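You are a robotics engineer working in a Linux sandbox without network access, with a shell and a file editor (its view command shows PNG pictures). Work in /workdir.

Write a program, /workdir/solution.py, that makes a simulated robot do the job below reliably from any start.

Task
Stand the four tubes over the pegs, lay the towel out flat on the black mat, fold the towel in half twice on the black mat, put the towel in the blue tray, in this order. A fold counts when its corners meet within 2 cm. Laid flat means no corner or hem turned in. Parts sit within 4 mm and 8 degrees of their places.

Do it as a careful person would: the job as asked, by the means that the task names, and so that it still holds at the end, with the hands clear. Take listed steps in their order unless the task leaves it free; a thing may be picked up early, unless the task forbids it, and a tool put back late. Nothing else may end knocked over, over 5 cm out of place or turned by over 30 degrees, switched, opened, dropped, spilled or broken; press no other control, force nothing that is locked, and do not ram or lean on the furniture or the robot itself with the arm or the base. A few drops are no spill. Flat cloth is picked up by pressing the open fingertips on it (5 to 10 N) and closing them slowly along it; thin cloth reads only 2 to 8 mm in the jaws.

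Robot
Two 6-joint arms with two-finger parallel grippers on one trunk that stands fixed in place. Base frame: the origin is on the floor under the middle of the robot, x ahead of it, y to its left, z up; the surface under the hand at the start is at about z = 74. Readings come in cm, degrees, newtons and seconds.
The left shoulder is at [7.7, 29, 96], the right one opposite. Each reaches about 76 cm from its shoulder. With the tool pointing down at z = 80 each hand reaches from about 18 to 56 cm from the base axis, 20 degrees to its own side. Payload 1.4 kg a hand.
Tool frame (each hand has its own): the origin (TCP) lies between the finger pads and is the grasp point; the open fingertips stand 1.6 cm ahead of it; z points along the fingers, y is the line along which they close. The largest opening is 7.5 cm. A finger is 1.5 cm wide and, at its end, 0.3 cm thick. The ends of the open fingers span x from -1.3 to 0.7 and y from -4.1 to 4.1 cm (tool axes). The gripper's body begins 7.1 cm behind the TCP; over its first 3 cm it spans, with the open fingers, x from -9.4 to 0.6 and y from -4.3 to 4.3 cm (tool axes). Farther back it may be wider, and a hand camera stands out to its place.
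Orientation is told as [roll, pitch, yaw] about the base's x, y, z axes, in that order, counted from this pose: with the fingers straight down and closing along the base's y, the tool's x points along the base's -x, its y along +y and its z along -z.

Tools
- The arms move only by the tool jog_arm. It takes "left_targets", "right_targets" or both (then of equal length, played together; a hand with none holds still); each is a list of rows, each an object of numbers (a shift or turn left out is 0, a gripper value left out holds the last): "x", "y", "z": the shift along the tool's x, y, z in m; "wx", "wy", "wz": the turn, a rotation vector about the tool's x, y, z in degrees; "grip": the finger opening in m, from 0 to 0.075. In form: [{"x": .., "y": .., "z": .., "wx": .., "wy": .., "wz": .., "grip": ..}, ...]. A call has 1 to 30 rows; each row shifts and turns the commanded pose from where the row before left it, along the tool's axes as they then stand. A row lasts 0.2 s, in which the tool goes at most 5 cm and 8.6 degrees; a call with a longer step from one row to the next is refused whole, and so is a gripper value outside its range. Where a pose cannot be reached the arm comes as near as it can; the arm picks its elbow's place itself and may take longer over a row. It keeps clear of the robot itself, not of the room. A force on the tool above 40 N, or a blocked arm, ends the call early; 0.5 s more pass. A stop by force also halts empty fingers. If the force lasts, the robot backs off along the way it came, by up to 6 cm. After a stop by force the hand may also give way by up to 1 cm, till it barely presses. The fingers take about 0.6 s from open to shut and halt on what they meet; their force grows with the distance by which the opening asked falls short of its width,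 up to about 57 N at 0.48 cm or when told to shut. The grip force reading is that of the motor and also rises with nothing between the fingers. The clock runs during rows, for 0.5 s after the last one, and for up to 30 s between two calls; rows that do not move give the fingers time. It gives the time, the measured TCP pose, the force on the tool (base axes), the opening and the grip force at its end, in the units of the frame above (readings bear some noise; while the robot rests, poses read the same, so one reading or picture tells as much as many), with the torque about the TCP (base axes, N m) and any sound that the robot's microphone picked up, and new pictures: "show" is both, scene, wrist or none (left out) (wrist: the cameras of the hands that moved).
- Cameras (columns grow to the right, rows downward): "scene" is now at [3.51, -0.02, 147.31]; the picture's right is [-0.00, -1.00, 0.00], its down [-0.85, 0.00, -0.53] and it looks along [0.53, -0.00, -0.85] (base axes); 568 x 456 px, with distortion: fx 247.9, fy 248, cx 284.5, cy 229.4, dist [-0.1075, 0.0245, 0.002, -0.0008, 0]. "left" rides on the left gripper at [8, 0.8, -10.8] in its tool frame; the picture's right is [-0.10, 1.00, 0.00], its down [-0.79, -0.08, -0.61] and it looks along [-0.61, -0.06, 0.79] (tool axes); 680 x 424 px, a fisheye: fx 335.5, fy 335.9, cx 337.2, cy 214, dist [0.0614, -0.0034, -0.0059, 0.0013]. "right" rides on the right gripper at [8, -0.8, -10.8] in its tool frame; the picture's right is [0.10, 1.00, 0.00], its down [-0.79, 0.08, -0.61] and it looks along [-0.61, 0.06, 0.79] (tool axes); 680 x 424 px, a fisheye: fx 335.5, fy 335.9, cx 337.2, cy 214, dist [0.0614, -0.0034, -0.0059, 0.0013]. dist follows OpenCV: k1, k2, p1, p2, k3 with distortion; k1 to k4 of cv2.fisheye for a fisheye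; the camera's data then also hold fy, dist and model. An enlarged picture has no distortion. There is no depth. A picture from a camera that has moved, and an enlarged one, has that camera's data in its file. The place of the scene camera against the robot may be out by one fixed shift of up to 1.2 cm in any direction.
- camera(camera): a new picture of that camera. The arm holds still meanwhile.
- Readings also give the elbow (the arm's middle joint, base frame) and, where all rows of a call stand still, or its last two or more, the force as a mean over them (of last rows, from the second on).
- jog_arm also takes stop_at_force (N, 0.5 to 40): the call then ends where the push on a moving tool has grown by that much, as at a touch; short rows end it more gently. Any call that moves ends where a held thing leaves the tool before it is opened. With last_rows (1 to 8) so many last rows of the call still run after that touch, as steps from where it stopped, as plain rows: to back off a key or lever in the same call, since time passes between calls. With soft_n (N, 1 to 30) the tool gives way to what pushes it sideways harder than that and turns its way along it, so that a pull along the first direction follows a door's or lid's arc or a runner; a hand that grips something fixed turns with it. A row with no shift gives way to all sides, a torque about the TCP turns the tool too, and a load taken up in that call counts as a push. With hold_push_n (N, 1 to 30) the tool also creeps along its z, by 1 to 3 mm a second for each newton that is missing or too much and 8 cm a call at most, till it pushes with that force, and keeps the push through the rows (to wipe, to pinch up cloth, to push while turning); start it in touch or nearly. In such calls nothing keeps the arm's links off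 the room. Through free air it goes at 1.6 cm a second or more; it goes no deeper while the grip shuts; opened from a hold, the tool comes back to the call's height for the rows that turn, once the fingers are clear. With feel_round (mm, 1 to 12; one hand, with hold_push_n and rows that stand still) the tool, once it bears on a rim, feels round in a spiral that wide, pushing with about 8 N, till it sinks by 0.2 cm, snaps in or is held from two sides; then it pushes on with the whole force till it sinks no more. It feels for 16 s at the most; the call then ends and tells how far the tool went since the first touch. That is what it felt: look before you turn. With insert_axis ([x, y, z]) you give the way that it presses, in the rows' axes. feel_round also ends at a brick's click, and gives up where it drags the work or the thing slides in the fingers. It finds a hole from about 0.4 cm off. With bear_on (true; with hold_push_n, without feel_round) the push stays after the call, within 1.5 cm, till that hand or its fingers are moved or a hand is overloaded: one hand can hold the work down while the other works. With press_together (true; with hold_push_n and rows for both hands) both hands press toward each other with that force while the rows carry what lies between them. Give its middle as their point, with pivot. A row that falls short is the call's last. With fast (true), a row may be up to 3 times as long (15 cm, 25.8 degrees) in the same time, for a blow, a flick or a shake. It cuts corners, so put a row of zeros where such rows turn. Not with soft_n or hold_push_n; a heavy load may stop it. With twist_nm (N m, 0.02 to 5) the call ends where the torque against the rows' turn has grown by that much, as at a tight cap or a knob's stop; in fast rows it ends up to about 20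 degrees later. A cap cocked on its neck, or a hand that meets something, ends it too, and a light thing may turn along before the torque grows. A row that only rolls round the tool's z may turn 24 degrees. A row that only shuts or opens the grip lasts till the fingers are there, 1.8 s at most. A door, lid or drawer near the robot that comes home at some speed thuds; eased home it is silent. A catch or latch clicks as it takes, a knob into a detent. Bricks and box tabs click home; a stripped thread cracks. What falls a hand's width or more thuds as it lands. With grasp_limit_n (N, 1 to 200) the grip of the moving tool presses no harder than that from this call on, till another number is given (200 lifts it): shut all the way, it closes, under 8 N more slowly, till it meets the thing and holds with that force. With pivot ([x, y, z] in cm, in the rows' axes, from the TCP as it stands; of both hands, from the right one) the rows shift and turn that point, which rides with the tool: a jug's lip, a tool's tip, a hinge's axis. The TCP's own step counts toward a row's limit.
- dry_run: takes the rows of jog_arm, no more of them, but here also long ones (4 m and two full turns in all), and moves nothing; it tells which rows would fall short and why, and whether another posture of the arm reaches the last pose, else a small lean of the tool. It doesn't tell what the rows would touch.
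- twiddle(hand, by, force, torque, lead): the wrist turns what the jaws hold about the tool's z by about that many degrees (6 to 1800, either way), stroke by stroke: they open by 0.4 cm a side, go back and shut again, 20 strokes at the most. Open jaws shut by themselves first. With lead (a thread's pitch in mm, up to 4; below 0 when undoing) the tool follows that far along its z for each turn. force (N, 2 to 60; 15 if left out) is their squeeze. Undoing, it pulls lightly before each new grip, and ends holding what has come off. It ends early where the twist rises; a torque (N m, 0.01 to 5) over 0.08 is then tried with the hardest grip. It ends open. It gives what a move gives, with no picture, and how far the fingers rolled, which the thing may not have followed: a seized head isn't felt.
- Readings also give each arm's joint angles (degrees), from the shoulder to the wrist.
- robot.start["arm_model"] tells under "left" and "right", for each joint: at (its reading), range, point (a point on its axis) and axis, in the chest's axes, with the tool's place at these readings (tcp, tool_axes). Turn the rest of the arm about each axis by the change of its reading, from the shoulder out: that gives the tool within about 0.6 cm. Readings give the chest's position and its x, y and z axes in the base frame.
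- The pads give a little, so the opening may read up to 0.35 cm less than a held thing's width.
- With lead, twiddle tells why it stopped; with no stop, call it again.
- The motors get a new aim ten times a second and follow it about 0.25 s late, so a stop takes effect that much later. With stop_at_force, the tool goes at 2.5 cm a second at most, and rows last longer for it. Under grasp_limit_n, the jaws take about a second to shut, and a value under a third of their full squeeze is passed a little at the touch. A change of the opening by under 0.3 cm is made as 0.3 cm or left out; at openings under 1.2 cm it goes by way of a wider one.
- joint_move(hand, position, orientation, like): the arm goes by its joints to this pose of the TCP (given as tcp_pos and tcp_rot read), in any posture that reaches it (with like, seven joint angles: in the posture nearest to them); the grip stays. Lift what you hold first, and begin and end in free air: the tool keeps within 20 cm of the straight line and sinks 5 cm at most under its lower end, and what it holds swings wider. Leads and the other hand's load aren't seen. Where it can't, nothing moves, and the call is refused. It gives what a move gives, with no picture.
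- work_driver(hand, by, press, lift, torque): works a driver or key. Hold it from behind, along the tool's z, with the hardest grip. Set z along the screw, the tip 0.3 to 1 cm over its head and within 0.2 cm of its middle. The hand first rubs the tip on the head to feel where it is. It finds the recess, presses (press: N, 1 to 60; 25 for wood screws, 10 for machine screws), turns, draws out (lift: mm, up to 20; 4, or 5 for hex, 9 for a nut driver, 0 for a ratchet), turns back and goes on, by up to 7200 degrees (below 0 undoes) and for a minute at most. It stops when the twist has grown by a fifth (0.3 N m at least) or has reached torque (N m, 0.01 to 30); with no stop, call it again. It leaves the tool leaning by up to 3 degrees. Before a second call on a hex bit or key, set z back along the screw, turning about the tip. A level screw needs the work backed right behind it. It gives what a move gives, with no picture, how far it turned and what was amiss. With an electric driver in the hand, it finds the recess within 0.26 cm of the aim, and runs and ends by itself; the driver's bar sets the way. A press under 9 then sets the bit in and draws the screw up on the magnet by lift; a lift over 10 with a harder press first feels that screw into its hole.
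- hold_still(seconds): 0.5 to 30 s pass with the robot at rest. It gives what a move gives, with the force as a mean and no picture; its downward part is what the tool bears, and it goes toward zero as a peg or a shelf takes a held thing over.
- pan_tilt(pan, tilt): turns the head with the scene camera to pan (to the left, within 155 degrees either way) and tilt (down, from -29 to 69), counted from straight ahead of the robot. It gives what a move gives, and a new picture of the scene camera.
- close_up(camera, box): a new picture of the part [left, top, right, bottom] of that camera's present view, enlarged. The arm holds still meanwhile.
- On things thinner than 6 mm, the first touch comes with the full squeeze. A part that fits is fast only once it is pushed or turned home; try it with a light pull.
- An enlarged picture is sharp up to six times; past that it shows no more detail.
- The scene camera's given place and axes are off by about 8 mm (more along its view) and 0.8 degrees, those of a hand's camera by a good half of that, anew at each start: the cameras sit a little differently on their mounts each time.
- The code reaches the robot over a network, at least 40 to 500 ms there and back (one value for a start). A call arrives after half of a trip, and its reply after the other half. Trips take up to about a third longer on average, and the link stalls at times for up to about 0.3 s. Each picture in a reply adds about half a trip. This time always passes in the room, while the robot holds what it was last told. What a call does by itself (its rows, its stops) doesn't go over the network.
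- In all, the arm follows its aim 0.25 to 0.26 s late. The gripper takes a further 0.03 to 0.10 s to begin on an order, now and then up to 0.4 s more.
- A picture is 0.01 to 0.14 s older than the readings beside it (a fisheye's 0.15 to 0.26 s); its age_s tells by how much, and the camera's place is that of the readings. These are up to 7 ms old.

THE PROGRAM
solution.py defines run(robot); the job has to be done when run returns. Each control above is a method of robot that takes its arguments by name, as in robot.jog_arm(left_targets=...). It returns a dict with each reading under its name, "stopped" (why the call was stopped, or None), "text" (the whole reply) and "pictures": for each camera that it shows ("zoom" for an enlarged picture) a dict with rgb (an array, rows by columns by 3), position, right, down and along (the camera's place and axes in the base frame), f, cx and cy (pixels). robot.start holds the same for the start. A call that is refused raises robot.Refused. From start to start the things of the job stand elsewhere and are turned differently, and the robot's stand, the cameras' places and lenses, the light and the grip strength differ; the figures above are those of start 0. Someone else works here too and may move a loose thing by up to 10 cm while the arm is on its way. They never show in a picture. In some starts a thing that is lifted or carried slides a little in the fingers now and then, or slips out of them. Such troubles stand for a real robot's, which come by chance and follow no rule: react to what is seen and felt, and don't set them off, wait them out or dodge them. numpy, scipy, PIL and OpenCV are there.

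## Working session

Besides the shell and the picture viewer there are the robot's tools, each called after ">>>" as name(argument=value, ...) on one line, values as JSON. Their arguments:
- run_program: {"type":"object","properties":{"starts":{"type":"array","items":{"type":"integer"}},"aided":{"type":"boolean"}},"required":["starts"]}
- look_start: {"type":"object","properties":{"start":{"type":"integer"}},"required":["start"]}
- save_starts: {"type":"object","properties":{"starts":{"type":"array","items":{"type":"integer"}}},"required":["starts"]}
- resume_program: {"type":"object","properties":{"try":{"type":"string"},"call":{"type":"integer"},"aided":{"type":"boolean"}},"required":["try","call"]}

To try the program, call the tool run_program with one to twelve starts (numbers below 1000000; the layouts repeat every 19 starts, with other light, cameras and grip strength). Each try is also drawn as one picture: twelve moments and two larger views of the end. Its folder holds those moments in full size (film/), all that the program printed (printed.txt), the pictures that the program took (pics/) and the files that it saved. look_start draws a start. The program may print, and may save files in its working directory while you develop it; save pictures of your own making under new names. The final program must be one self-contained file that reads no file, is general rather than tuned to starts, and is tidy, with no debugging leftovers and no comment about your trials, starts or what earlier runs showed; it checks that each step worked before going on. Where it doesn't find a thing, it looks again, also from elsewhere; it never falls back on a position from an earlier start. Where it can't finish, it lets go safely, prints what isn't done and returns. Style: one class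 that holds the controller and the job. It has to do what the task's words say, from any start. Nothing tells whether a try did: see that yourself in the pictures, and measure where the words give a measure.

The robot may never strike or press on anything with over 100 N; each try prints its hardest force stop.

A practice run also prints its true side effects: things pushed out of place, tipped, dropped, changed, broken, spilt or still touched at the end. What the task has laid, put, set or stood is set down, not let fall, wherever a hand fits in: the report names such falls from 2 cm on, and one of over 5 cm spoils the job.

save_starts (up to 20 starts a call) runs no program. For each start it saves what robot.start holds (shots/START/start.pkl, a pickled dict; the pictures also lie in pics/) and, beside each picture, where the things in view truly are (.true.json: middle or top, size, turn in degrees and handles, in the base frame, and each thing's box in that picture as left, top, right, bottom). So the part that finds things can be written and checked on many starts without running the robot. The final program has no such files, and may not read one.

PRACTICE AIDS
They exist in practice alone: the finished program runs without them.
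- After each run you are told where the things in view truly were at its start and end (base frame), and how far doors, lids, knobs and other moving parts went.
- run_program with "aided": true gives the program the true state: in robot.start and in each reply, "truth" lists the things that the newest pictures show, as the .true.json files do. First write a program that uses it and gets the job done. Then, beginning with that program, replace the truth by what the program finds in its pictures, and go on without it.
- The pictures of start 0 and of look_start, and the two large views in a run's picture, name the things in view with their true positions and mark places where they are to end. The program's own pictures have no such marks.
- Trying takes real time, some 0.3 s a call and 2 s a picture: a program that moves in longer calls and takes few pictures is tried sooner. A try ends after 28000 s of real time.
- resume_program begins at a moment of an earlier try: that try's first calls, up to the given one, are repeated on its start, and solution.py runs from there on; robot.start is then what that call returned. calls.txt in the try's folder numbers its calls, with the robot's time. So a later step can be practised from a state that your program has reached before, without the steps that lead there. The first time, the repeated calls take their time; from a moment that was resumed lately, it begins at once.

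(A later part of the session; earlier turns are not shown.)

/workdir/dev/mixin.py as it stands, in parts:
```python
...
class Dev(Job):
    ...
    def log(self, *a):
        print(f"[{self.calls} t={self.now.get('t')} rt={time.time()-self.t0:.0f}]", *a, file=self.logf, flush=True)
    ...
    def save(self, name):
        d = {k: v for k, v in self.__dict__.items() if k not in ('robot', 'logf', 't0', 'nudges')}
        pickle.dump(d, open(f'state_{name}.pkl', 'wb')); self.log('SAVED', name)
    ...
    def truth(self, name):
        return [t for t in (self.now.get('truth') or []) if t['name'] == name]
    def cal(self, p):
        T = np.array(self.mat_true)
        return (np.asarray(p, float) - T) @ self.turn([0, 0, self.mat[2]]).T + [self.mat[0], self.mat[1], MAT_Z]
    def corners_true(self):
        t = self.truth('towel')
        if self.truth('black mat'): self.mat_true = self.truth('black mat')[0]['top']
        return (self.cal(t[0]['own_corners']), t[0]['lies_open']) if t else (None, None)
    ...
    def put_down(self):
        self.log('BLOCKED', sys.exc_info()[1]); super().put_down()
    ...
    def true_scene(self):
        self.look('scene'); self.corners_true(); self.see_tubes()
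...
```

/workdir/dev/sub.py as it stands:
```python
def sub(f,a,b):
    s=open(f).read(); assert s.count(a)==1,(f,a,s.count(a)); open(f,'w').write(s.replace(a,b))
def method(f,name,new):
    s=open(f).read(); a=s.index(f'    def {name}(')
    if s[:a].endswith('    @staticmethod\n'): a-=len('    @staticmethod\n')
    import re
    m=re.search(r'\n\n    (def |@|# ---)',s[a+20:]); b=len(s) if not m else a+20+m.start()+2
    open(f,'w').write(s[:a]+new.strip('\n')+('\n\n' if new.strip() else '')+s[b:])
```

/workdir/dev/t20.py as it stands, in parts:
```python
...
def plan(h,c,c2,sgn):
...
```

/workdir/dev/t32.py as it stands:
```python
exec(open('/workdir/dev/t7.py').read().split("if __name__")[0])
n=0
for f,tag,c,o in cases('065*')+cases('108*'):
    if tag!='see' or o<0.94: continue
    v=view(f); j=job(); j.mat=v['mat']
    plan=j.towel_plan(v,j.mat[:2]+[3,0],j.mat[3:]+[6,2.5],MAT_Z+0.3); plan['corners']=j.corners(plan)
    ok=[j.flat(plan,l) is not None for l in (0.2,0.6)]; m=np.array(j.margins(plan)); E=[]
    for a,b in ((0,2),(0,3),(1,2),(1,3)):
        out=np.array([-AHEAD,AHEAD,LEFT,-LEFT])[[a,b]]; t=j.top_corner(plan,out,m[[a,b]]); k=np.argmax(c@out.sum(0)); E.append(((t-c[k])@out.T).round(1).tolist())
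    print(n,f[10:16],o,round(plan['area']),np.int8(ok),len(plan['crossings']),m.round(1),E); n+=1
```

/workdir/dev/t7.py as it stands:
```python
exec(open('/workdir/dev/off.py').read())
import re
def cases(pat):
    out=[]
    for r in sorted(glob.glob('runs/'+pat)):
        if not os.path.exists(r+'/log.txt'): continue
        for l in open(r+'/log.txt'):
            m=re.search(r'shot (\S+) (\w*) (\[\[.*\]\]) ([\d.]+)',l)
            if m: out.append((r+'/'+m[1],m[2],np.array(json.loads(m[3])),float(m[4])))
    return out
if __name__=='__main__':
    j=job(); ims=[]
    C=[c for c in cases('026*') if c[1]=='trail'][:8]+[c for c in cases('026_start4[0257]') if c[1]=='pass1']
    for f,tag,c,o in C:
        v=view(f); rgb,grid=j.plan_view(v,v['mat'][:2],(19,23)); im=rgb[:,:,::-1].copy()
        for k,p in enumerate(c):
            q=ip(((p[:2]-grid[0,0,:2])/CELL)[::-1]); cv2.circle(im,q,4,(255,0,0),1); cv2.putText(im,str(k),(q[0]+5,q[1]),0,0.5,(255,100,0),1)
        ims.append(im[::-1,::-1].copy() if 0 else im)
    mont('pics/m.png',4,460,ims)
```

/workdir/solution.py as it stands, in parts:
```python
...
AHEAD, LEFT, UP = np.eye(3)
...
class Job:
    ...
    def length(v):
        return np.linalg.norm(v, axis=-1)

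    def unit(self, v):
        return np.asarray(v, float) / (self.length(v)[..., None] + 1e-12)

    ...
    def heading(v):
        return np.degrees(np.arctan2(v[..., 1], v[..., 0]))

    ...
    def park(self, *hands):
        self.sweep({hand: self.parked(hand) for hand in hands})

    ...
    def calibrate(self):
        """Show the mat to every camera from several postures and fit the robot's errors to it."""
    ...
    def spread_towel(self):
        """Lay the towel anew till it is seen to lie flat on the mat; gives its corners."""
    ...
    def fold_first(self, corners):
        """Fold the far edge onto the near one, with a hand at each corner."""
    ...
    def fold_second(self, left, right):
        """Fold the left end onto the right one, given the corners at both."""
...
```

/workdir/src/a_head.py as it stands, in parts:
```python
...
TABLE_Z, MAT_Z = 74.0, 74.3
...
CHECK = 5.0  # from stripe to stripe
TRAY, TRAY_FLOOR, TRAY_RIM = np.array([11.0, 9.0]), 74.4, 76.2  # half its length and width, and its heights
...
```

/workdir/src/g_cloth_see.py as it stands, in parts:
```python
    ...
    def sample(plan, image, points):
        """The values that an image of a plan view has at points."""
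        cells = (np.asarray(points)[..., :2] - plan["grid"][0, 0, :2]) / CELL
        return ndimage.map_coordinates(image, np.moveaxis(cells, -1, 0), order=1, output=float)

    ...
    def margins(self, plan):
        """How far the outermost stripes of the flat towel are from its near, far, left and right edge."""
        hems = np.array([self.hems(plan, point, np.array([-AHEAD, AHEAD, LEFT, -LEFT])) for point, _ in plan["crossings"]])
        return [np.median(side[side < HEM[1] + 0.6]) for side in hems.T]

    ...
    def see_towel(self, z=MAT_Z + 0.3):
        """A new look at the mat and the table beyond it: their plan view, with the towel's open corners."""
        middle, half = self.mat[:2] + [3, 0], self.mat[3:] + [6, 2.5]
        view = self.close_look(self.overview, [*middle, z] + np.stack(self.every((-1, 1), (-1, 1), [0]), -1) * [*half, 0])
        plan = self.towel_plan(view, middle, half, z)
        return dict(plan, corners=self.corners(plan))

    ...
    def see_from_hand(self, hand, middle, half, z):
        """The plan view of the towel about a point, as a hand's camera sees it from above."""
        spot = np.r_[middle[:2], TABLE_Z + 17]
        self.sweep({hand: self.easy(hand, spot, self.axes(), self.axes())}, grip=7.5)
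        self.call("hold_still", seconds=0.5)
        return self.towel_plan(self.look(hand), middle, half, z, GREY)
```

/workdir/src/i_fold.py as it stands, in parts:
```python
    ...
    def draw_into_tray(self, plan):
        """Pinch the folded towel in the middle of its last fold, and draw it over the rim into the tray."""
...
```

```bash
cd /workdir && python3 - <<'E'
import sys; sys.path.insert(0,'dev')
from sub import *
sub('src/g_cloth_see.py',"order=1, output=float)","order=1, output=float, cval=-9)")
sub('dev/t32.py',"E.append(((t-c[k])@out.T).round(1).tolist())","E.append(' '.join(f'{x:4.1f}' for x in (*(t-c[k])@out.T,c[k,2]-MAT_Z))+f' m{-j.sample(plan,plan[\"inside\"],[t])[0]:4.1f}')")
sub('dev/t32.py',"len(plan['crossings']),m.round(1),E)","' |'.join(E))")
E
python3 dev/t32.py | sed 's/, /,/g'
```

```text
0 tart38 0.98 835 [0 0]  0.5  0.3  0.1 m 0.5 |-0.3 -0.2  0.2 m-0.2 | 1.9  0.6  0.1 m 1.8 | 1.8  1.6  0.1 m 1.5
1 tart39 0.96 831 [0 0] -0.2 -0.0  0.1 m-0.2 |-0.2  0.4  0.1 m 0.4 | 0.0  0.2  0.1 m 0.3 | 0.3 -0.2  0.3 m 0.2
2 tart39 1.0 847 [1 1]  0.5  0.2  1.3 m 0.8 | 0.1  0.1  0.8 m 0.4 | 0.2 -0.1  0.4 m-0.2 | 0.5  0.2  0.9 m-0.1
3 tart39 0.99 844 [1 1]  0.2  0.1  0.6 m 0.4 |-0.2  0.9  0.1 m 0.6 | 0.3  0.3  0.1 m 0.3 | 0.3 -0.1  0.7 m-0.0
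4 tart39 1.0 849 [1 1]  0.3  0.1  1.2 m 0.6 | 0.2 -0.2  1.0 m 0.6 | 0.3 -0.0  0.1 m 0.2 | 0.1  0.3  1.1 m-0.1
5 tart39 0.99 853 [1 1]  0.1  0.2  0.2 m 0.2 | 0.1  0.6  0.1 m 0.6 | 0.2  0.1  0.1 m 0.2 | 0.3 -0.3  0.6 m-0.0
6 tart40 0.98 830 [0 0] -0.1  0.3  1.3 m 0.3 | 0.4  0.1  0.1 m 0.8 | 0.1  0.2  0.1 m 0.2 | 0.4 -0.1  0.1 m 0.4
7 tart40 0.99 844 [1 1]  0.8  0.2  1.3 m 1.1 | 1.6  1.2  0.8 m 1.2 | 0.2  0.2  0.1 m 0.3 | 0.1 -0.1  1.0 m-0.2
8 tart40 1.0 850 [1 1]  0.7  0.6  1.7 m 1.4 |-0.3 -0.1  0.1 m-0.1 | 0.3  0.2  0.1 m 0.4 | 0.5  0.2  0.1 m 0.6
9 tart40 0.99 839 [0 1]  0.7  0.0  1.3 m 1.1 | 1.0  1.6  0.7 m 1.0 | 0.4  0.5  0.6 m 0.4 | 0.0 -0.3  0.7 m-0.2
10 tart40 1.0 850 [0 0] -3.7  1.3  1.6 m 0.2 | 0.1 -0.0  0.7 m 0.3 | 0.1  0.1  0.1 m 0.3 | 1.1  1.2  0.1 m 1.0
11 tart40 0.98 822 [0 0]  0.9  0.1  1.2 m 1.2 | 0.7  1.2  0.9 m 0.8 | 0.8  0.6  1.0 m 0.5 | 0.1 -0.2  0.6 m-0.2
12 tart40 0.99 845 [0 0]  0.3  0.6  0.8 m 0.8 | 0.3 -0.1  0.6 m 0.5 | 0.1  0.1  0.1 m 0.2 | 0.8  1.0  0.1 m 0.8
13 tart40 0.99 843 [0 0]  1.2  0.3  1.0 m 0.7 | 0.3  1.2  1.3 m 0.7 | 0.6  0.4  0.3 m 0.7 | 0.1 -0.1  0.7 m-0.2
14 tart40 1.0 857 [0 1]  0.0  0.7  0.2 m 0.7 | 0.6 -0.0  1.0 m 1.0 | 0.4  0.1  0.1 m 0.4 | 0.3  0.5  0.1 m 0.6
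15 tart41 0.99 847 [0 0] -0.0 -0.1  0.1 m-0.1 |-3.3  1.9  1.2 m 0.1 |-0.1  0.0  0.1 m 0.1 | 0.1  0.1  0.4 m 0.1
16 tart41 0.99 845 [0 0] -0.0 -0.1  0.1 m-0.2 | 1.7  1.6  1.2 m 1.6 | 1.5  0.3  0.2 m 1.0 | 0.3 -0.1  0.7 m-0.2
17 tart41 0.95 805 [0 0] -6.6  3.9  1.2 m 0.6 |-0.4  0.3  0.1 m 0.2 | 0.2 -0.1  0.0 m 0.2 | 0.4  1.0  0.1 m 1.1
18 tart41 0.99 843 [1 1] -0.1 -0.0  0.3 m-0.2 | 0.5  1.0  1.6 m 0.9 | 0.6  0.2  0.1 m 0.7 | 0.3  0.2  1.3 m-0.2
19 tart41 0.94 789 [0 0] -2.4  1.0  1.3 m 0.4 |-0.2 -0.1  1.1 m 0.4 | 0.3  0.0 -0.1 m 0.4 | 0.8  0.7  0.1 m 1.0
20 tart41 0.99 840 [0 1] -0.0  0.2  0.7 m 0.1 | 0.5  0.9  1.6 m 1.1 | 0.9  0.1  0.3 m 0.8 |-0.2 -0.3  0.3 m-0.3
21 tart42 0.97 829 [0 0]  1.9  0.7  1.7 m 1.9 |-0.1 -0.2  0.6 m 0.0 | 0.5  0.1  0.0 m 0.6 | 0.5  0.1  0.1 m 0.5
22 tart42 0.96 816 [0 0] -3.8  1.4  0.7 m 1.2 | 1.0  0.4  1.4 m 1.3 | 0.6  1.1  0.2 m 1.0 |-0.2  0.1  0.3 m 0.1
23 tart42 0.96 819 [0 0]  0.6  1.3  1.2 m 1.2 | 0.5 -0.0  0.9 m 0.9 | 0.8  0.0 -0.2 m 0.8 | 0.4  0.4  0.1 m 0.6
24 tart42 0.98 833 [0 0]  0.5  0.4  1.3 m 0.7 | 0.9  0.2  1.3 m 1.3 | 0.3  0.9  0.1 m 0.9 | 0.2 -0.2  0.4 m-0.1
25 tart42 0.99 834 [0 0] -3.2  2.1  0.4 m 0.4 | 0.7 -0.1  1.2 m 1.1 | 0.7  0.0 -0.2 m 0.8 | 0.6  0.3  0.1 m 0.7
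26 tart42 1.0 842 [0 0]  0.7  0.2  1.3 m 0.9 | 0.8  0.4  1.3 m 1.2 | 1.2  1.2  0.1 m 0.9 | 0.2  0.0  0.4 m 0.1
27 tart42 1.0 842 [0 0]  0.6 -0.1  1.4 m 0.9 | 1.0  0.1  1.4 m 1.3 | 1.3  1.4  0.1 m 1.2 | 0.2  0.1  0.3 m 0.1
28 tart42 0.95 811 [0 0] -1.6  2.6  0.9 m 0.4 | 0.9  0.1  1.2 m 1.4 | 0.5 -0.0 -0.1 m 0.5 | 0.6  0.1  0.1 m 0.7
29 tart42 0.97 826 [0 0]  0.2 -0.0  0.8 m 0.4 | 1.2  0.3  1.3 m 1.6 | 1.2  2.0  0.1 m 1.4 | 0.3  0.1  0.2 m 0.3
30 tart43 0.98 853 [0 1]  0.1  0.1  0.1 m-0.0 |-0.0  0.8  1.3 m 0.7 | 0.8 -0.0  0.4 m 0.5 | 0.2  0.0  0.7 m-0.2
31 tart44 0.98 842 [1 1] -0.0 -0.0  0.1 m 0.0 | 0.2  0.2  0.1 m 0.3 | 0.3  0.1  0.1 m 0.3 | 1.9  1.5  2.1 m 0.6
32 tart44 0.96 822 [0 0]  0.7  1.3  0.1 m 1.0 |-0.1  0.0  0.5 m 0.1 | 0.2  0.0  0.1 m 0.2 | 1.8  1.5  2.1 m 0.6
33 tart44 0.98 833 [0 0] -0.4 -0.3  0.7 m-0.3 |-0.1  1.1  0.6 m 0.8 | 0.7  0.7  1.0 m 0.4 | 0.2 -0.1  0.6 m-0.2
34 tart45 0.99 840 [0 1]  0.7  0.1  1.3 m 1.1 | 0.1  0.2  0.9 m 0.4 | 0.7  0.0  0.3 m 0.4 | 0.7  0.3  0.1 m 0.7
35 tart45 0.99 844 [1 1] -0.1 -0.1  0.1 m-0.2 | 1.1  0.4  1.4 m 1.4 | 0.5 -0.0  0.2 m 0.4 | 0.4 -0.1  0.2 m 0.2
36 tart45 1.0 854 [1 1]  0.6 -0.0  1.3 m 0.9 | 0.1 -0.1  0.7 m 0.2 | 0.2 -0.3  0.1 m 0.1 | 0.5  0.4  0.1 m 0.6
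37 tart46 0.98 859 [0 0]  0.4  0.3  1.0 m 0.5 |-0.3  0.5  0.8 m 0.3 | 1.3 -0.3  0.1 m 0.9 | 0.3 -0.1  0.7 m-0.1
38 tart46 1.0 863 [0 0]  0.5  0.4  1.0 m 0.7 |-0.1  0.1  0.1 m 0.0 | 0.5  0.3  0.1 m 0.5 | 0.5  0.5  1.0 m 0.2
39 tart46 1.0 863 [0 0]  0.4 -0.0  0.5 m 0.3 |-0.3  0.7  0.7 m 0.4 | 0.3  0.2  0.2 m 0.2 | 0.2  0.0  0.6 m-0.2
40 tart47 0.98 841 [1 1]  0.1  0.1  0.4 m 0.2 |-0.0 -0.2  0.5 m 0.1 | 0.3 -0.1  0.7 m-0.1 | 0.2  0.1  0.1 m 0.3
41 tart47 0.99 839 [0 1] -0.1  0.2  0.6 m 0.2 | 0.9  0.3  1.3 m 1.2 | 0.3  0.1  0.1 m 0.3 | 0.3 -0.3  0.9 m-0.4
42 tart47 0.99 844 [0 0]  0.2  0.1  0.7 m 0.3 | 0.6  0.4  1.2 m 0.9 | 0.9  0.2  0.6 m 0.8 | 0.4 -0.2  1.1 m-0.4
43 tart47 0.99 842 [0 0]  0.2 -0.0  0.5 m 0.3 | 0.6  0.5  1.2 m 1.0 | 1.1  0.1  0.2 m 0.9 | 0.8 -0.0  1.1 m-0.1
44 tart47 1.0 859 [1 1]  0.4  0.2  1.1 m 0.7 | 0.3 -0.4  0.1 m 0.2 | 0.3  0.1  0.5 m 0.1 | 1.0  0.2  0.1 m 0.9
45 tart45 1.0 854 [1 1]  0.6 -0.0  1.3 m 0.9 | 0.1 -0.1  0.7 m 0.2 | 0.2 -0.3  0.1 m 0.2 | 0.5  0.3  0.1 m 0.6
46 tart45 1.0 850 [1 1]  0.3  0.1  1.0 m 0.6 | 1.7  0.6  1.3 m 1.4 | 0.4  0.1  0.1 m 0.4 | 0.6 -0.5  0.4 m 0.1
47 tart45 0.97 835 [0 0]  0.9 -0.0  1.4 m 1.2 |-0.0  0.0  1.2 m 0.5 | 0.6  0.1  0.1 m 0.5 | 0.6  0.2  0.1 m 0.7
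48 tart45 0.99 849 [1 1]  1.5  0.3  1.0 m 0.9 | 1.8  0.7  1.1 m 1.2 | 0.4 -0.1  0.1 m 0.3 | 0.5 -0.2  0.7 m-0.1
49 tart45 0.99 848 [1 1]  1.2  0.1  1.4 m 1.6 | 0.4 -0.3  0.8 m 0.5 | 0.7 -0.1  0.1 m 0.6 | 0.6  0.2  0.1 m 0.6
50 tart45 1.0 850 [1 1]  0.9  0.1  1.3 m 1.1 | 1.1  0.4  1.4 m 1.3 | 0.4  0.1  0.1 m 0.4 | 0.3 -0.4  0.4 m 0.1
51 tart45 1.0 851 [1 1] -3.7  0.4  1.4 m 0.3 | 0.0 -0.1  0.9 m 0.3 | 0.4 -0.1  0.1 m 0.4 | 0.6  0.1  0.1 m 0.6
52 tart45 0.99 838 [0 0]  0.5 -0.2  1.2 m 0.8 | 1.3  0.6  1.4 m 1.0 | 0.5 -0.0  0.1 m 0.5 | 0.4 -0.3  0.2 m 0.0
53 tart45 1.0 853 [0 1] -3.6  0.3  1.4 m 0.2 | 0.5 -0.2  0.8 m 0.6 | 0.4 -0.1  0.1 m 0.3 | 0.3  0.2  0.1 m 0.5
```

```bash
cd /workdir && python3 - <<'E'
import sys; sys.path.insert(0,'dev')
from sub import *
f='src/g_cloth_see.py'
method(f,'top_corner','''
    def top_corner(self, plan, outward, margins):
        """Where a corner of the uppermost layer would lie if it were pressed flat; None if that is not seen.

        outward are the directions out over its two edges, margins those of these edges.  The outermost
        crossing tells, if the next one inward bears it out: else it may belong to a lower layer.
        """
        tips = []
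        for point, stripes in plan["crossings"]:
            along = outward @ stripes.T
            ways = self.unit((stripes * np.sign(along)[..., None])[[0, 1], np.abs(along).argmax(1)] + outward)
            tips.append(point * [1, 1, 0] + MAT_Z * UP + (np.add(margins, [[0], [CHECK]]) - 0.15) @ ways)
        first, second = np.moveaxis(np.reshape(tips, (-1, 2, 3)), 1, 0)
        agreed = (self.length(first[:, None] - second) < 1.6).any(1) & (self.sample(plan, plan["inside"], first) > -2.2)
        alone = self.sample(plan, plan["inside"], second) > -1
        tips = np.r_[first[agreed], second[alone]]
        scores = tips @ outward.sum(0) + 2.5 * (np.arange(len(tips)) < agreed.sum())
        return tips[scores.argmax()] if len(tips) else None
''')
E
python3 dev/t32.py | sed 's/, /,/g' | awk '{print}' | grep -E -- "-[2-9]\.[0-9]|[ |][2-9]\.[0-9] +-?[0-9]\.[0-9] +-?[0-9]\.[0-9] m|Error"
cat > dev/bench.py <<'E'
WAYS=np.array([-AHEAD,AHEAD,LEFT,-LEFT])
def layers(j):
    C=j.corners_true()[0]
    return None if C is None else C[j.order][[1,3,2,0]]
def R(x): return None if x is None else np.round(x,1).tolist()
def rec(j,tag,**kw):
    L=layers(j); j.log('REC',json.dumps(dict(tag=tag,round=j.round,P=j.P,pic=j.last,L=R(L),**{k:R(v) for k,v in kw.items()})))
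import json
def once(j):
    j.tag='see'; plan,C=j.spread_towel(); T=j.corners_true()[0]; j.order=np.linalg.norm(C[:,None]-T,axis=2).argmin(1)
    m=np.array(j.margins(plan)); F=[j.top_corner(plan,WAYS[[a,b]],m[[a,b]]) for a,b in ((0,2),(0,3),(1,2),(1,3))]
    rec(j,'flat',C=C,F=F,m=m); j.C,j.F,j.m=C,F,m; j.save(f'flat{j.round}')
    j.tag='fold1'
    if not j.fold_first(np.r_[F[:2],C[2:]]): return j.log('MISS fold1')
    plan=j.see_towel(); T=[j.top_corner(plan,WAYS[[0,b]],m[[1,b]]) for b in (2,3)]
    rec(j,'fold1',TL=T[0],TR=T[1],area=plan['area']); j.save(f'fold1{j.round}')
    j.tag='fold2'
    if not j.fold_second(F[0],F[1]): return j.log('MISS fold2')
    plan=j.see_towel(); T=j.top_corner(plan,WAYS[[0,3]],m[[0,2]])
    rec(j,'fold2',T=T,area=plan['area']); j.save(f'fold2{j.round}')
    tray=j.draw_into_tray(plan)
    if tray is None: return j.log('MISS tray')
    p,d=tray; plan=j.see_from_hand('left',p,(14,16),TRAY_FLOOR+0.9); T=j.top_corner(plan,np.array([np.cross(UP,d),-d]),m[[0,2]]); t=j.truth('blue tray')
    rec(j,'tray',T=T,area=plan['area'],p=p,yaw=j.heading(d),true=np.r_[j.cal(t[0]['centre']),t[0]['yaw']+180] if t else None); j.save(f'tray{j.round}'); j.park('left')
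def main(j):
    j.calibrate(); j.true_scene(); j.save('cal'); j.round=0
    while j.now['t']<UNTIL:
        j.P=params(j.no+j.round*5)
        try: once(j)
        except Blocked: j.put_down()
        j.round+=1
E
cat > dev/e45.py <<'E'
UNTIL=750
def params(n):
    deep,out,dip,force=((2.0,0.6,7,5),(2.6,0.9,7,6),(1.6,0.6,5,4))[n%3]
    return dict(short=(2.3,2.9)[n%2],low1=0.5,extra=(0.3,0.8)[n//2%2],deep=deep,out=out,dip=dip,force=force)
E
cat > dev/build.sh <<'E'
#!/bin/bash
# usage: build.sh experiment.py ...
cd /workdir; cat src/*.py dev/mixin.py "$@" > solution.py; python3 -m py_compile solution.py; rm -rf __pycache__; python3 -m pyflakes solution.py 2>/dev/null | grep -i undefined
E
bash dev/build.sh dev/bench.py dev/e45.py
```

```text
19 tart41 0.94 789 [0 0] -2.6  0.8  1.3 m 0.2 |-0.3 -0.3  1.1 m 0.2 | 0.1 -0.1 -0.1 m 0.2 | 0.6  0.5  0.1 m 0.8
21 tart42 0.97 829 [0 0] -3.4  1.4  1.7 m 0.3 |-0.3 -0.4  0.6 m-0.1 | 0.4 -0.0  0.0 m 0.4 | 0.4 -0.1  0.1 m 0.3
22 tart42 0.96 816 [0 0] -8.3  1.0  0.7 m-0.2 | 0.8  0.3  1.4 m 1.1 | 0.4  1.0  0.2 m 0.9 |-0.4 -0.1  0.3 m-0.2
```

>>> run_program(starts=[57,58,59,60,61,62,63,64,65,66,67,68], aided=true)

```text
start 57: the program ran to its end; ended at 970 s after 497 calls; force stops 1, the hardest at 40 N; side effects: none; picture: runs/109_start57/film.png
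truly, at the start (base frame, cm): peg drainer middle [66.3, -32.8, 76.5], turned 90.0 degrees; rinsed tube middle [45.4, -31.3, 77.3], turned -108.0 degrees; rinsed tube middle [31.6, -30.6, 77.3], turned 51.0 degrees; rinsed tube middle [37.0, -29.9, 77.3], turned -127.0 degrees; rinsed tube middle [47.9, -38.4, 77.3], turned 74.0 degrees; towel middle [62.6, 33.7, 75.9], its own corners [[57.6, 38.6, 77.2], [58.4, 24.4, 74.5], [71.7, 26.0, 74.5], [68.9, 42.9, 74.8]], 31% lying open; black mat top [48.0, -1.5, 74.3], turned -90.0 degrees; tray top [38.8, 33.5, 74.4], turned -94.0 degrees; blue tray middle [38.8, 33.5, 75.1], turned -94.0 degrees
truly, at the end (base frame, cm): peg drainer middle [66.3, -32.8, 76.5], turned 90.0 degrees; rinsed tube middle [45.4, -31.3, 77.3], turned -108.0 degrees; rinsed tube middle [31.6, -30.6, 77.3], turned 51.0 degrees; rinsed tube middle [37.0, -29.9, 77.3], turned -127.0 degrees; rinsed tube middle [47.9, -38.4, 77.3], turned 74.0 degrees; towel middle [39.6, 33.2, 75.0], its own corners [[34.4, 24.5, 74.5], [34.4, 27.3, 75.3], [32.9, 25.6, 76.8], [33.3, 25.5, 74.9]], 28% lying open; black mat top [48.0, -1.5, 74.3], turned -90.0 degrees; tray top [38.7, 33.9, 74.4], turned -94.0 degrees; blue tray middle [38.7, 33.9, 75.1], turned -94.0 degrees
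while spreading the towel: stopped in row 4 (right hand): the force on the tool passed its limit at 40 N (the readings are from after the stop); the commanded pose is now the measured one

start 58: the program ran to its end; ended at 882 s after 412 calls; force stops 0; side effects: none; picture: runs/109_start58/film.png
truly, at the start (base frame, cm): peg drainer middle [68.2, -32.3, 76.5], turned -11.0 degrees; rinsed tube middle [46.2, -39.5, 77.3], turned 118.0 degrees; rinsed tube middle [52.4, -36.0, 77.3], turned 145.0 degrees; rinsed tube middle [30.0, -38.7, 77.3], turned -11.0 degrees; rinsed tube middle [38.3, -31.7, 77.3], turned 26.0 degrees; towel middle [61.9, 27.5, 75.9], its own corners [[57.2, 32.6, 77.2], [57.3, 18.4, 74.5], [70.6, 19.3, 74.5], [68.7, 36.3, 74.8]], 31% lying open; black mat top [43.0, -6.5, 74.3], turned -90.0 degrees; tray top [34.4, 28.4, 74.4], turned -92.0 degrees; blue tray middle [34.4, 28.4, 75.1], turned -92.0 degrees; low tub middle [62.4, 27.4, 76.0], turned -85.0 degrees
truly, at the end (base frame, cm): peg drainer middle [68.2, -32.3, 76.5], turned -11.0 degrees; rinsed tube middle [46.2, -39.5, 77.3], turned 118.0 degrees; rinsed tube middle [52.4, -36.0, 77.3], turned 145.0 degrees; rinsed tube middle [30.0, -38.7, 77.3], turned -11.0 degrees; rinsed tube middle [37.7, -31.7, 77.3], turned 17.0 degrees; towel middle [36.4, 28.8, 74.9], its own corners [[29.0, 21.3, 74.5], [30.9, 20.4, 75.0], [29.4, 22.2, 75.2], [30.9, 20.7, 74.5]], 25% lying open; black mat top [43.0, -6.5, 74.3], turned -90.0 degrees; tray top [34.4, 28.4, 74.4], turned -92.0 degrees; blue tray middle [34.4, 28.4, 75.1], turned -92.0 degrees
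while spreading the towel: stopped in row 5 (right hand): the held thing left the tool; the commanded pose is now the measured one

start 59: the program ran to its end; ended at 1047 s after 482 calls; force stops 0; side effects: none; picture: runs/109_start59/film.png
truly, at the start (base frame, cm): peg drainer middle [73.7, -27.7, 76.5], turned 117.0 degrees; rinsed tube middle [43.6, -26.2, 77.3], turned -38.0 degrees; rinsed tube middle [42.5, -32.7, 77.3], turned 111.0 degrees; rinsed tube middle [42.1, -38.9, 77.3], turned 159.0 degrees; rinsed tube middle [30.5, -29.0, 77.3], turned 176.0 degrees; towel middle [66.2, 34.8, 75.9], its own corners [[62.0, 40.4, 77.2], [60.7, 26.2, 74.5], [74.0, 25.8, 74.5], [73.8, 42.9, 74.8]], 30% lying open; black mat top [48.0, -1.5, 74.3], turned -90.0 degrees; tray top [38.2, 33.1, 74.4], turned -96.0 degrees; blue tray middle [38.2, 33.1, 75.1], turned -96.0 degrees
truly, at the end (base frame, cm): peg drainer middle [73.7, -27.7, 76.5], turned 117.0 degrees; rinsed tube middle [39.8, -26.0, 75.4], turned -93.0 degrees; rinsed tube middle [33.5, -33.8, 77.3], turned 77.0 degrees; rinsed tube middle [42.1, -38.9, 77.3], turned 159.0 degrees; rinsed tube middle [30.5, -29.0, 77.3], turned 176.0 degrees; towel middle [38.0, 33.1, 75.0], its own corners [[31.5, 26.8, 75.1], [30.8, 25.4, 74.5], [30.8, 25.3, 75.0], [34.4, 26.4, 74.9]], 27% lying open; black mat top [48.0, -1.5, 74.3], turned -90.0 degrees; tray top [37.8, 34.0, 74.4], turned -97.0 degrees; blue tray middle [37.8, 34.0, 75.1], turned -97.0 degrees
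while spreading the towel: stopped in row 3 (left hand): the held thing left the tool; the commanded pose is now the measured one

start 60: the program ran to its end; ended at 1097 s after 476 calls; force stops 0; side effects: none; picture: runs/109_start60/film.png
truly, at the start (base frame, cm): peg drainer middle [62.3, -29.4, 76.5], turned 109.0 degrees; rinsed tube middle [26.5, -30.2, 77.3], turned -111.0 degrees; rinsed tube middle [50.4, -34.0, 77.3], turned -137.0 degrees; rinsed tube middle [28.7, -37.2, 77.3], turned -163.0 degrees; rinsed tube middle [37.0, -30.3, 77.3], turned -27.0 degrees; towel middle [59.8, 31.7, 75.9], its own corners [[55.1, 36.9, 77.2], [55.0, 22.7, 74.5], [68.4, 23.4, 74.5], [66.7, 40.4, 74.8]], 31% lying open; black mat top [43.0, -1.5, 74.3], turned -90.0 degrees; tray top [35.1, 34.4, 74.4], turned -94.0 degrees; blue tray middle [35.1, 34.4, 75.1], turned -94.0 degrees; low tub middle [60.2, 31.6, 76.0], turned -86.0 degrees
truly, at the end (base frame, cm): peg drainer middle [62.3, -29.4, 76.5], turned 109.0 degrees; rinsed tube middle [26.5, -30.2, 77.3], turned -111.0 degrees; rinsed tube middle [50.4, -34.0, 77.3], turned -137.0 degrees; rinsed tube middle [28.7, -37.2, 77.3], turned -163.0 degrees; rinsed tube middle [37.0, -30.3, 77.3], turned -27.0 degrees; towel middle [36.0, 34.3, 75.1], its own corners [[27.3, 28.9, 74.5], [32.7, 25.2, 76.4], [30.0, 27.3, 75.9], [29.7, 28.0, 74.5]], 25% lying open; black mat top [43.0, -1.5, 74.3], turned -90.0 degrees; tray top [35.1, 34.4, 74.4], turned -94.0 degrees; blue tray middle [35.1, 34.4, 75.1], turned -94.0 degrees
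while spreading the towel: stopped in row 4 (left hand): the held thing left the tool; the commanded pose is now the measured one

start 61: the program ran to its end; ended at 988 s after 481 calls; force stops 0; side effects: none; picture: runs/109_start61/film.png
truly, at the start (base frame, cm): peg drainer middle [63.6, -32.5, 76.5], turned -160.0 degrees; rinsed tube middle [37.7, -28.7, 77.3], turned -114.0 degrees; rinsed tube middle [40.4, -36.9, 77.3], turned -152.0 degrees; rinsed tube middle [31.5, -26.7, 77.3], turned 82.0 degrees; rinsed tube middle [44.2, -30.6, 77.3], turned -131.0 degrees; towel middle [67.6, 33.4, 75.9], its own corners [[61.5, 36.8, 77.2], [66.0, 23.3, 74.5], [78.4, 28.3, 74.5], [71.3, 43.8, 74.8]], 31% lying open; black mat top [48.0, -1.5, 74.3], turned -90.0 degrees; tray top [38.7, 33.2, 74.4], turned -87.0 degrees; blue tray middle [38.7, 33.2, 75.1], turned -87.0 degrees
truly, at the end (base frame, cm): peg drainer middle [63.6, -32.5, 76.5], turned -160.0 degrees; rinsed tube middle [37.7, -28.7, 77.3], turned -114.0 degrees; rinsed tube middle [40.4, -36.9, 77.3], turned -152.0 degrees; rinsed tube middle [31.5, -26.7, 77.3], turned 82.0 degrees; rinsed tube middle [44.2, -30.6, 77.3], turned -131.0 degrees; towel middle [38.9, 32.0, 75.1], its own corners [[34.1, 23.6, 75.1], [37.0, 22.0, 76.6], [35.0, 23.5, 75.7], [34.0, 23.4, 75.1]], 27% lying open; black mat top [48.0, -1.5, 74.3], turned -90.0 degrees; tray top [38.7, 33.2, 74.4], turned -87.0 degrees; blue tray middle [38.7, 33.2, 75.1], turned -87.0 degrees
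while spreading the towel: stopped in row 4 (right hand): the held thing left the tool; the commanded pose is now the measured one
while spreading the towel: stopped in row 4 (left hand): the held thing left the tool; the commanded pose is now the measured one

start 62: the program ran to its end; ended at 1185 s after 575 calls; force stops 1, the hardest at 40 N; side effects: none; picture: runs/109_start62/film.png
truly, at the start (base frame, cm): peg drainer middle [61.4, -31.0, 76.5], turned 39.0 degrees; rinsed tube middle [26.8, -35.4, 77.3], turned -153.0 degrees; rinsed tube middle [48.8, -40.6, 77.3], turned -3.0 degrees; rinsed tube middle [33.9, -38.5, 77.3], turned -41.0 degrees; rinsed tube middle [30.0, -28.8, 77.3], turned 94.0 degrees; towel middle [50.3, 35.4, 75.9], its own corners [[46.2, 41.1, 77.2], [44.5, 27.0, 74.5], [57.9, 26.2, 74.5], [58.1, 43.3, 74.8]], 31% lying open; black mat top [38.0, -1.5, 74.3], turned -90.0 degrees; tray top [30.3, 32.6, 74.4], turned -93.0 degrees; blue tray middle [30.3, 32.6, 75.1], turned -93.0 degrees; low tub middle [50.7, 35.3, 76.0], turned -92.0 degrees
truly, at the end (base frame, cm): peg drainer middle [61.4, -31.0, 76.5], turned 39.0 degrees; rinsed tube middle [26.8, -35.4, 77.3], turned -153.0 degrees; rinsed tube middle [48.8, -40.6, 77.3], turned -3.0 degrees; rinsed tube middle [33.9, -38.5, 77.3], turned -41.0 degrees; rinsed tube middle [30.0, -28.8, 77.3], turned 94.0 degrees; towel middle [21.3, 35.3, 75.0], its own corners [[28.6, 26.4, 74.6], [26.4, 29.3, 75.3], [27.6, 27.5, 74.5], [23.9, 29.2, 76.4]], 28% lying open; black mat top [38.0, -1.5, 74.3], turned -90.0 degrees; tray top [20.4, 34.0, 74.4], turned -6.0 degrees; blue tray middle [20.4, 34.0, 75.1], turned -6.0 degrees
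while spreading the towel: the fingers got no hold of the towel

start 63: the program ran to its end; ended at 1398 s after 694 calls; force stops 0; side effects: none; picture: runs/109_start63/film.png
truly, at the start (base frame, cm): peg drainer middle [62.3, -33.4, 76.5], turned 22.0 degrees; rinsed tube middle [40.8, -29.6, 77.3], turned 3.0 degrees; rinsed tube middle [49.6, -30.5, 77.3], turned 83.0 degrees; rinsed tube middle [30.8, -29.5, 77.3], turned -57.0 degrees; rinsed tube middle [38.0, -39.5, 77.3], turned 110.0 degrees; towel middle [61.9, 34.8, 75.9], its own corners [[56.7, 39.5, 77.2], [58.1, 25.3, 74.5], [71.3, 27.4, 74.5], [67.9, 44.1, 74.8]], 31% lying open; black mat top [48.0, -1.5, 74.3], turned -90.0 degrees; tray top [40.2, 32.9, 74.4], turned -90.0 degrees; blue tray middle [40.2, 32.9, 75.1], turned -90.0 degrees
truly, at the end (base frame, cm): peg drainer middle [62.3, -33.4, 76.5], turned 22.0 degrees; rinsed tube middle [40.8, -29.6, 77.3], turned 3.0 degrees; rinsed tube middle [49.6, -30.5, 77.3], turned 83.0 degrees; rinsed tube middle [30.8, -29.5, 77.3], turned -57.0 degrees; rinsed tube middle [38.0, -39.5, 77.3], turned 110.0 degrees; towel middle [40.1, 34.4, 75.1], its own corners [[34.0, 26.0, 75.9], [36.8, 26.2, 76.1], [34.8, 27.7, 75.1], [34.8, 25.5, 74.9]], 25% lying open; black mat top [48.0, -1.5, 74.3], turned -90.0 degrees; tray top [40.0, 33.2, 74.4], turned -91.0 degrees; blue tray middle [40.0, 33.2, 75.1], turned -91.0 degrees
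while spreading the towel: the fingers got no hold of the towel
while spreading the towel: the fingers got no hold of the towel
while spreading the towel: the fingers got no hold of the towel
while spreading the towel: the fingers got no hold of the towel
while spreading the towel: the fingers got no hold of the towel
while spreading the towel: stopped in row 4 (right hand): the held thing left the tool; the commanded pose is now the measured one

start 64: the program ran to its end; ended at 761 s after 394 calls; force stops 0; side effects: none; picture: runs/109_start64/film.png
truly, at the start (base frame, cm): peg drainer middle [55.0, -24.6, 76.5], turned -86.0 degrees; rinsed tube middle [61.5, -34.4, 77.3], turned -159.0 degrees; rinsed tube middle [44.9, -22.8, 77.3], turned 165.0 degrees; rinsed tube middle [37.8, -25.8, 77.3], turned -52.0 degrees; rinsed tube middle [35.7, -33.3, 77.3], turned -124.0 degrees; towel middle [55.4, 40.7, 75.9], its own corners [[50.9, 46.1, 77.2], [50.3, 31.8, 74.5], [63.6, 32.1, 74.5], [62.6, 49.1, 74.8]], 30% lying open; black mat top [43.0, 3.5, 74.3], turned -90.0 degrees; tray top [33.5, 39.2, 74.4], turned -93.0 degrees; blue tray middle [33.5, 39.2, 75.1], turned -93.0 degrees; low tub middle [55.8, 40.6, 76.0], turned -88.0 degrees
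truly, at the end (base frame, cm): peg drainer middle [55.0, -24.6, 76.5], turned -86.0 degrees; rinsed tube middle [61.5, -34.4, 77.3], turned -159.0 degrees; rinsed tube middle [41.7, -20.5, 75.4], turned -88.0 degrees; rinsed tube middle [37.6, -26.0, 77.3], turned -54.0 degrees; rinsed tube middle [35.7, -33.3, 77.3], turned -124.0 degrees; towel middle [34.1, 38.6, 75.1], its own corners [[27.5, 31.6, 74.5], [27.6, 32.6, 76.9], [26.1, 29.7, 74.9], [29.6, 34.2, 74.9]], 28% lying open; black mat top [43.0, 3.5, 74.3], turned -90.0 degrees; tray top [33.5, 39.2, 74.4], turned -93.0 degrees; blue tray middle [33.5, 39.2, 75.1], turned -93.0 degrees; low tub middle [55.8, 40.6, 76.0], turned -88.0 degrees
while spreading the towel: the fingers got no hold of the towel
while spreading the towel: stopped in row 10 (left hand): the held thing left the tool; the commanded pose is now the measured one

start 65: the program ran to its end; ended at 825 s after 426 calls; force stops 0; side effects: none; picture: runs/109_start65/film.png
truly, at the start (base frame, cm): peg drainer middle [56.8, -33.1, 76.5], turned -3.0 degrees; rinsed tube middle [21.6, -37.2, 77.3], turned 68.0 degrees; rinsed tube middle [35.2, -32.7, 77.3], turned -135.0 degrees; rinsed tube middle [22.6, -29.1, 77.3], turned -106.0 degrees; rinsed tube middle [28.1, -28.7, 77.3], turned -147.0 degrees; towel middle [57.5, 33.2, 75.9], its own corners [[52.4, 38.0, 77.2], [53.5, 23.8, 74.5], [66.7, 25.6, 74.5], [63.7, 42.4, 74.8]], 30% lying open; black mat top [38.0, -1.5, 74.3], turned -90.0 degrees; tray top [28.6, 34.4, 74.4], turned -86.0 degrees; blue tray middle [28.6, 34.4, 75.1], turned -86.0 degrees
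truly, at the end (base frame, cm): peg drainer middle [56.8, -33.1, 76.5], turned -3.0 degrees; rinsed tube middle [21.6, -37.2, 77.3], turned 68.0 degrees; rinsed tube middle [35.2, -32.7, 77.3], turned -135.0 degrees; rinsed tube middle [22.6, -29.1, 77.3], turned -106.0 degrees; rinsed tube middle [28.1, -28.7, 77.3], turned -147.0 degrees; towel middle [29.2, 32.5, 75.2], its own corners [[22.8, 23.6, 74.8], [23.6, 40.1, 74.5], [25.4, 20.6, 76.5], [22.9, 25.4, 75.8]], 29% lying open; black mat top [38.0, -1.5, 74.3], turned -90.0 degrees; tray top [28.6, 34.4, 74.4], turned -86.0 degrees; blue tray middle [28.6, 34.4, 75.1], turned -86.0 degrees

start 66: the program ran to its end; ended at 1494 s after 764 calls; force stops 5, the hardest at 49 N; side effects: none; picture: runs/109_start66/film.png
truly, at the start (base frame, cm): peg drainer middle [50.0, -26.0, 76.5], turned -90.0 degrees; rinsed tube middle [41.2, -34.0, 77.3], turned 91.0 degrees; rinsed tube middle [51.0, -35.9, 77.3], turned 35.0 degrees; rinsed tube middle [28.5, -21.5, 77.3], turned -97.0 degrees; rinsed tube middle [35.5, -31.8, 77.3], turned -23.0 degrees; towel middle [60.1, 36.0, 75.9], its own corners [[56.2, 41.8, 77.2], [54.0, 27.8, 74.5], [67.3, 26.5, 74.5], [68.1, 43.6, 74.8]], 30% lying open; black mat top [43.0, 3.5, 74.3], turned -90.0 degrees; tray top [34.5, 38.0, 74.4], turned -90.0 degrees; blue tray middle [34.5, 38.0, 75.1], turned -90.0 degrees
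truly, at the end (base frame, cm): peg drainer middle [49.4, -26.4, 76.5], turned -84.0 degrees; rinsed tube middle [41.2, -34.0, 77.3], turned 91.0 degrees; rinsed tube middle [51.0, -35.9, 77.3], turned 35.0 degrees; rinsed tube middle [28.5, -21.5, 77.3], turned -97.0 degrees; rinsed tube middle [35.5, -31.8, 77.3], turned -23.0 degrees; towel middle [38.3, 4.5, 75.7], its own corners [[36.1, -12.4, 75.8], [45.9, 12.3, 76.8], [45.9, 10.4, 74.6], [44.2, 3.7, 76.4]], 30% lying open; black mat top [43.0, 3.5, 74.3], turned -90.0 degrees; tray top [34.4, 39.3, 74.4], turned -87.0 degrees; blue tray middle [34.4, 39.3, 75.1], turned -87.0 degrees
while spreading the towel: stopped in row 3 (right hand): the force on the tool passed its limit at 40 N (the readings are from after the stop); the commanded pose is now the measured one
while spreading the towel: stopped in row 4 (right hand): the held thing left the tool; the commanded pose is now the measured one
while spreading the towel: stopped in row 17 (right hand): the held thing left the tool; the commanded pose is now the measured one
while spreading the towel: stopped in row 5 (right hand): the force on the tool passed its limit at 49 N (the readings are from after the stop); the commanded pose is now the measured one
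while spreading the towel: stopped in row 7 (right hand): the force on the tool passed its limit at 41 N (the readings are from after the stop); the commanded pose is now the measured one
while spreading the towel: the fingers got no hold of the towel
while spreading the towel: the fingers got no hold of the towel
while spreading the towel: the fingers got no hold of the towel
while spreading the towel: stopped in row 5 (right hand): the force on the tool passed its limit at 49 N (the readings are from after the stop); the commanded pose is now the measured one
while spreading the towel: stopped in row 8 (right hand): the force on the tool passed its limit at 40 N (the readings are from after the stop); the commanded pose is now the measured one
CRASH Unfinished('the towel would not lie flat')

start 67: the program ran to its end; ended at 816 s after 423 calls; force stops 0; side effects: none; picture: runs/109_start67/film.png
truly, at the start (base frame, cm): peg drainer middle [51.8, -27.0, 76.5], turned 104.0 degrees; rinsed tube middle [29.6, -23.4, 77.3], turned 44.0 degrees; rinsed tube middle [39.1, -29.9, 77.3], turned -2.0 degrees; rinsed tube middle [29.9, -29.2, 77.3], turned 65.0 degrees; rinsed tube middle [34.6, -35.4, 77.3], turned 134.0 degrees; towel middle [57.0, 38.1, 75.9], its own corners [[53.6, 44.2, 77.2], [50.3, 30.3, 74.5], [63.5, 28.1, 74.5], [65.6, 45.0, 74.8]], 30% lying open; black mat top [43.0, 3.5, 74.3], turned -90.0 degrees; tray top [32.0, 38.0, 74.4], turned -90.0 degrees; blue tray middle [32.0, 38.0, 75.1], turned -90.0 degrees; low tub middle [57.4, 37.9, 76.0], turned -98.0 degrees
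truly, at the end (base frame, cm): peg drainer middle [51.8, -27.0, 76.5], turned 104.0 degrees; rinsed tube middle [29.6, -23.4, 77.3], turned 44.0 degrees; rinsed tube middle [39.1, -29.9, 77.3], turned -2.0 degrees; rinsed tube middle [29.9, -29.2, 77.3], turned 65.0 degrees; rinsed tube middle [34.6, -35.4, 77.3], turned 134.0 degrees; towel middle [34.1, 37.3, 75.0], its own corners [[28.0, 29.2, 74.5], [27.9, 31.3, 76.1], [27.6, 28.4, 75.3], [28.6, 30.4, 75.2]], 27% lying open; black mat top [43.0, 3.5, 74.3], turned -90.0 degrees; tray top [32.0, 38.0, 74.4], turned -90.0 degrees; blue tray middle [32.0, 38.0, 75.1], turned -90.0 degrees; low tub middle [57.0, 37.9, 76.0], turned -99.0 degrees
while spreading the towel: the fingers got no hold of the towel
while spreading the towel: the fingers got no hold of the towel

start 68: the program ran to its end; ended at 1376 s after 714 calls; force stops 0; side effects: none; picture: runs/109_start68/film.png
truly, at the start (base frame, cm): peg drainer middle [44.4, -34.3, 76.5], turned -172.0 degrees; rinsed tube middle [33.6, -28.2, 77.3], turned -97.0 degrees; rinsed tube middle [27.6, -39.0, 77.3], turned -36.0 degrees; rinsed tube middle [33.7, -36.3, 77.3], turned -105.0 degrees; rinsed tube middle [26.9, -31.0, 77.3], turned -162.0 degrees; towel middle [49.2, 32.5, 75.9], its own corners [[45.1, 38.2, 77.2], [43.3, 24.1, 74.5], [56.6, 23.2, 74.5], [57.0, 40.3, 74.8]], 30% lying open; black mat top [38.0, -1.5, 74.3], turned -90.0 degrees; tray top [28.0, 34.3, 74.4], turned -87.0 degrees; blue tray middle [28.0, 34.3, 75.1], turned -87.0 degrees; low tub middle [49.6, 32.3, 76.0], turned -93.0 degrees
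truly, at the end (base frame, cm): peg drainer middle [44.4, -34.3, 76.5], turned -172.0 degrees; rinsed tube middle [33.6, -28.2, 77.3], turned -97.0 degrees; rinsed tube middle [27.6, -39.0, 77.3], turned -36.0 degrees; rinsed tube middle [33.7, -36.3, 77.3], turned -105.0 degrees; rinsed tube middle [26.9, -31.0, 77.3], turned -162.0 degrees; towel middle [28.3, 31.9, 75.3], its own corners [[22.6, 22.8, 77.1], [21.5, 40.0, 74.9], [23.7, 21.7, 77.6], [23.0, 23.9, 77.1]], 30% lying open; black mat top [38.0, -1.5, 74.3], turned -90.0 degrees; tray top [28.0, 34.3, 74.4], turned -87.0 degrees; blue tray middle [28.0, 34.3, 75.1], turned -87.0 degrees; low tub middle [49.5, 32.8, 76.0], turned -95.0 degrees
while spreading the towel: the fingers got no hold of the towel
while spreading the towel: stopped in row 5 (left hand): the arm was blocked (arm near the other arm); the commanded pose is now the measured one
while spreading the towel: stopped in row 3 (left hand): the arm was blocked (arm near the other arm); the commanded pose is now the measured one
while spreading the towel: the fingers got no hold of the towel
while spreading the towel: the fingers got no hold of the towel
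while spreading the towel: the fingers got no hold of the towel
while spreading the towel: the fingers got no hold of the towel
while spreading the towel: the fingers got no hold of the towel
while spreading the towel: the fingers got no hold of the towel
while spreading the towel: the fingers got no hold of the towel
while spreading the towel: the fingers got no hold of the towel
```

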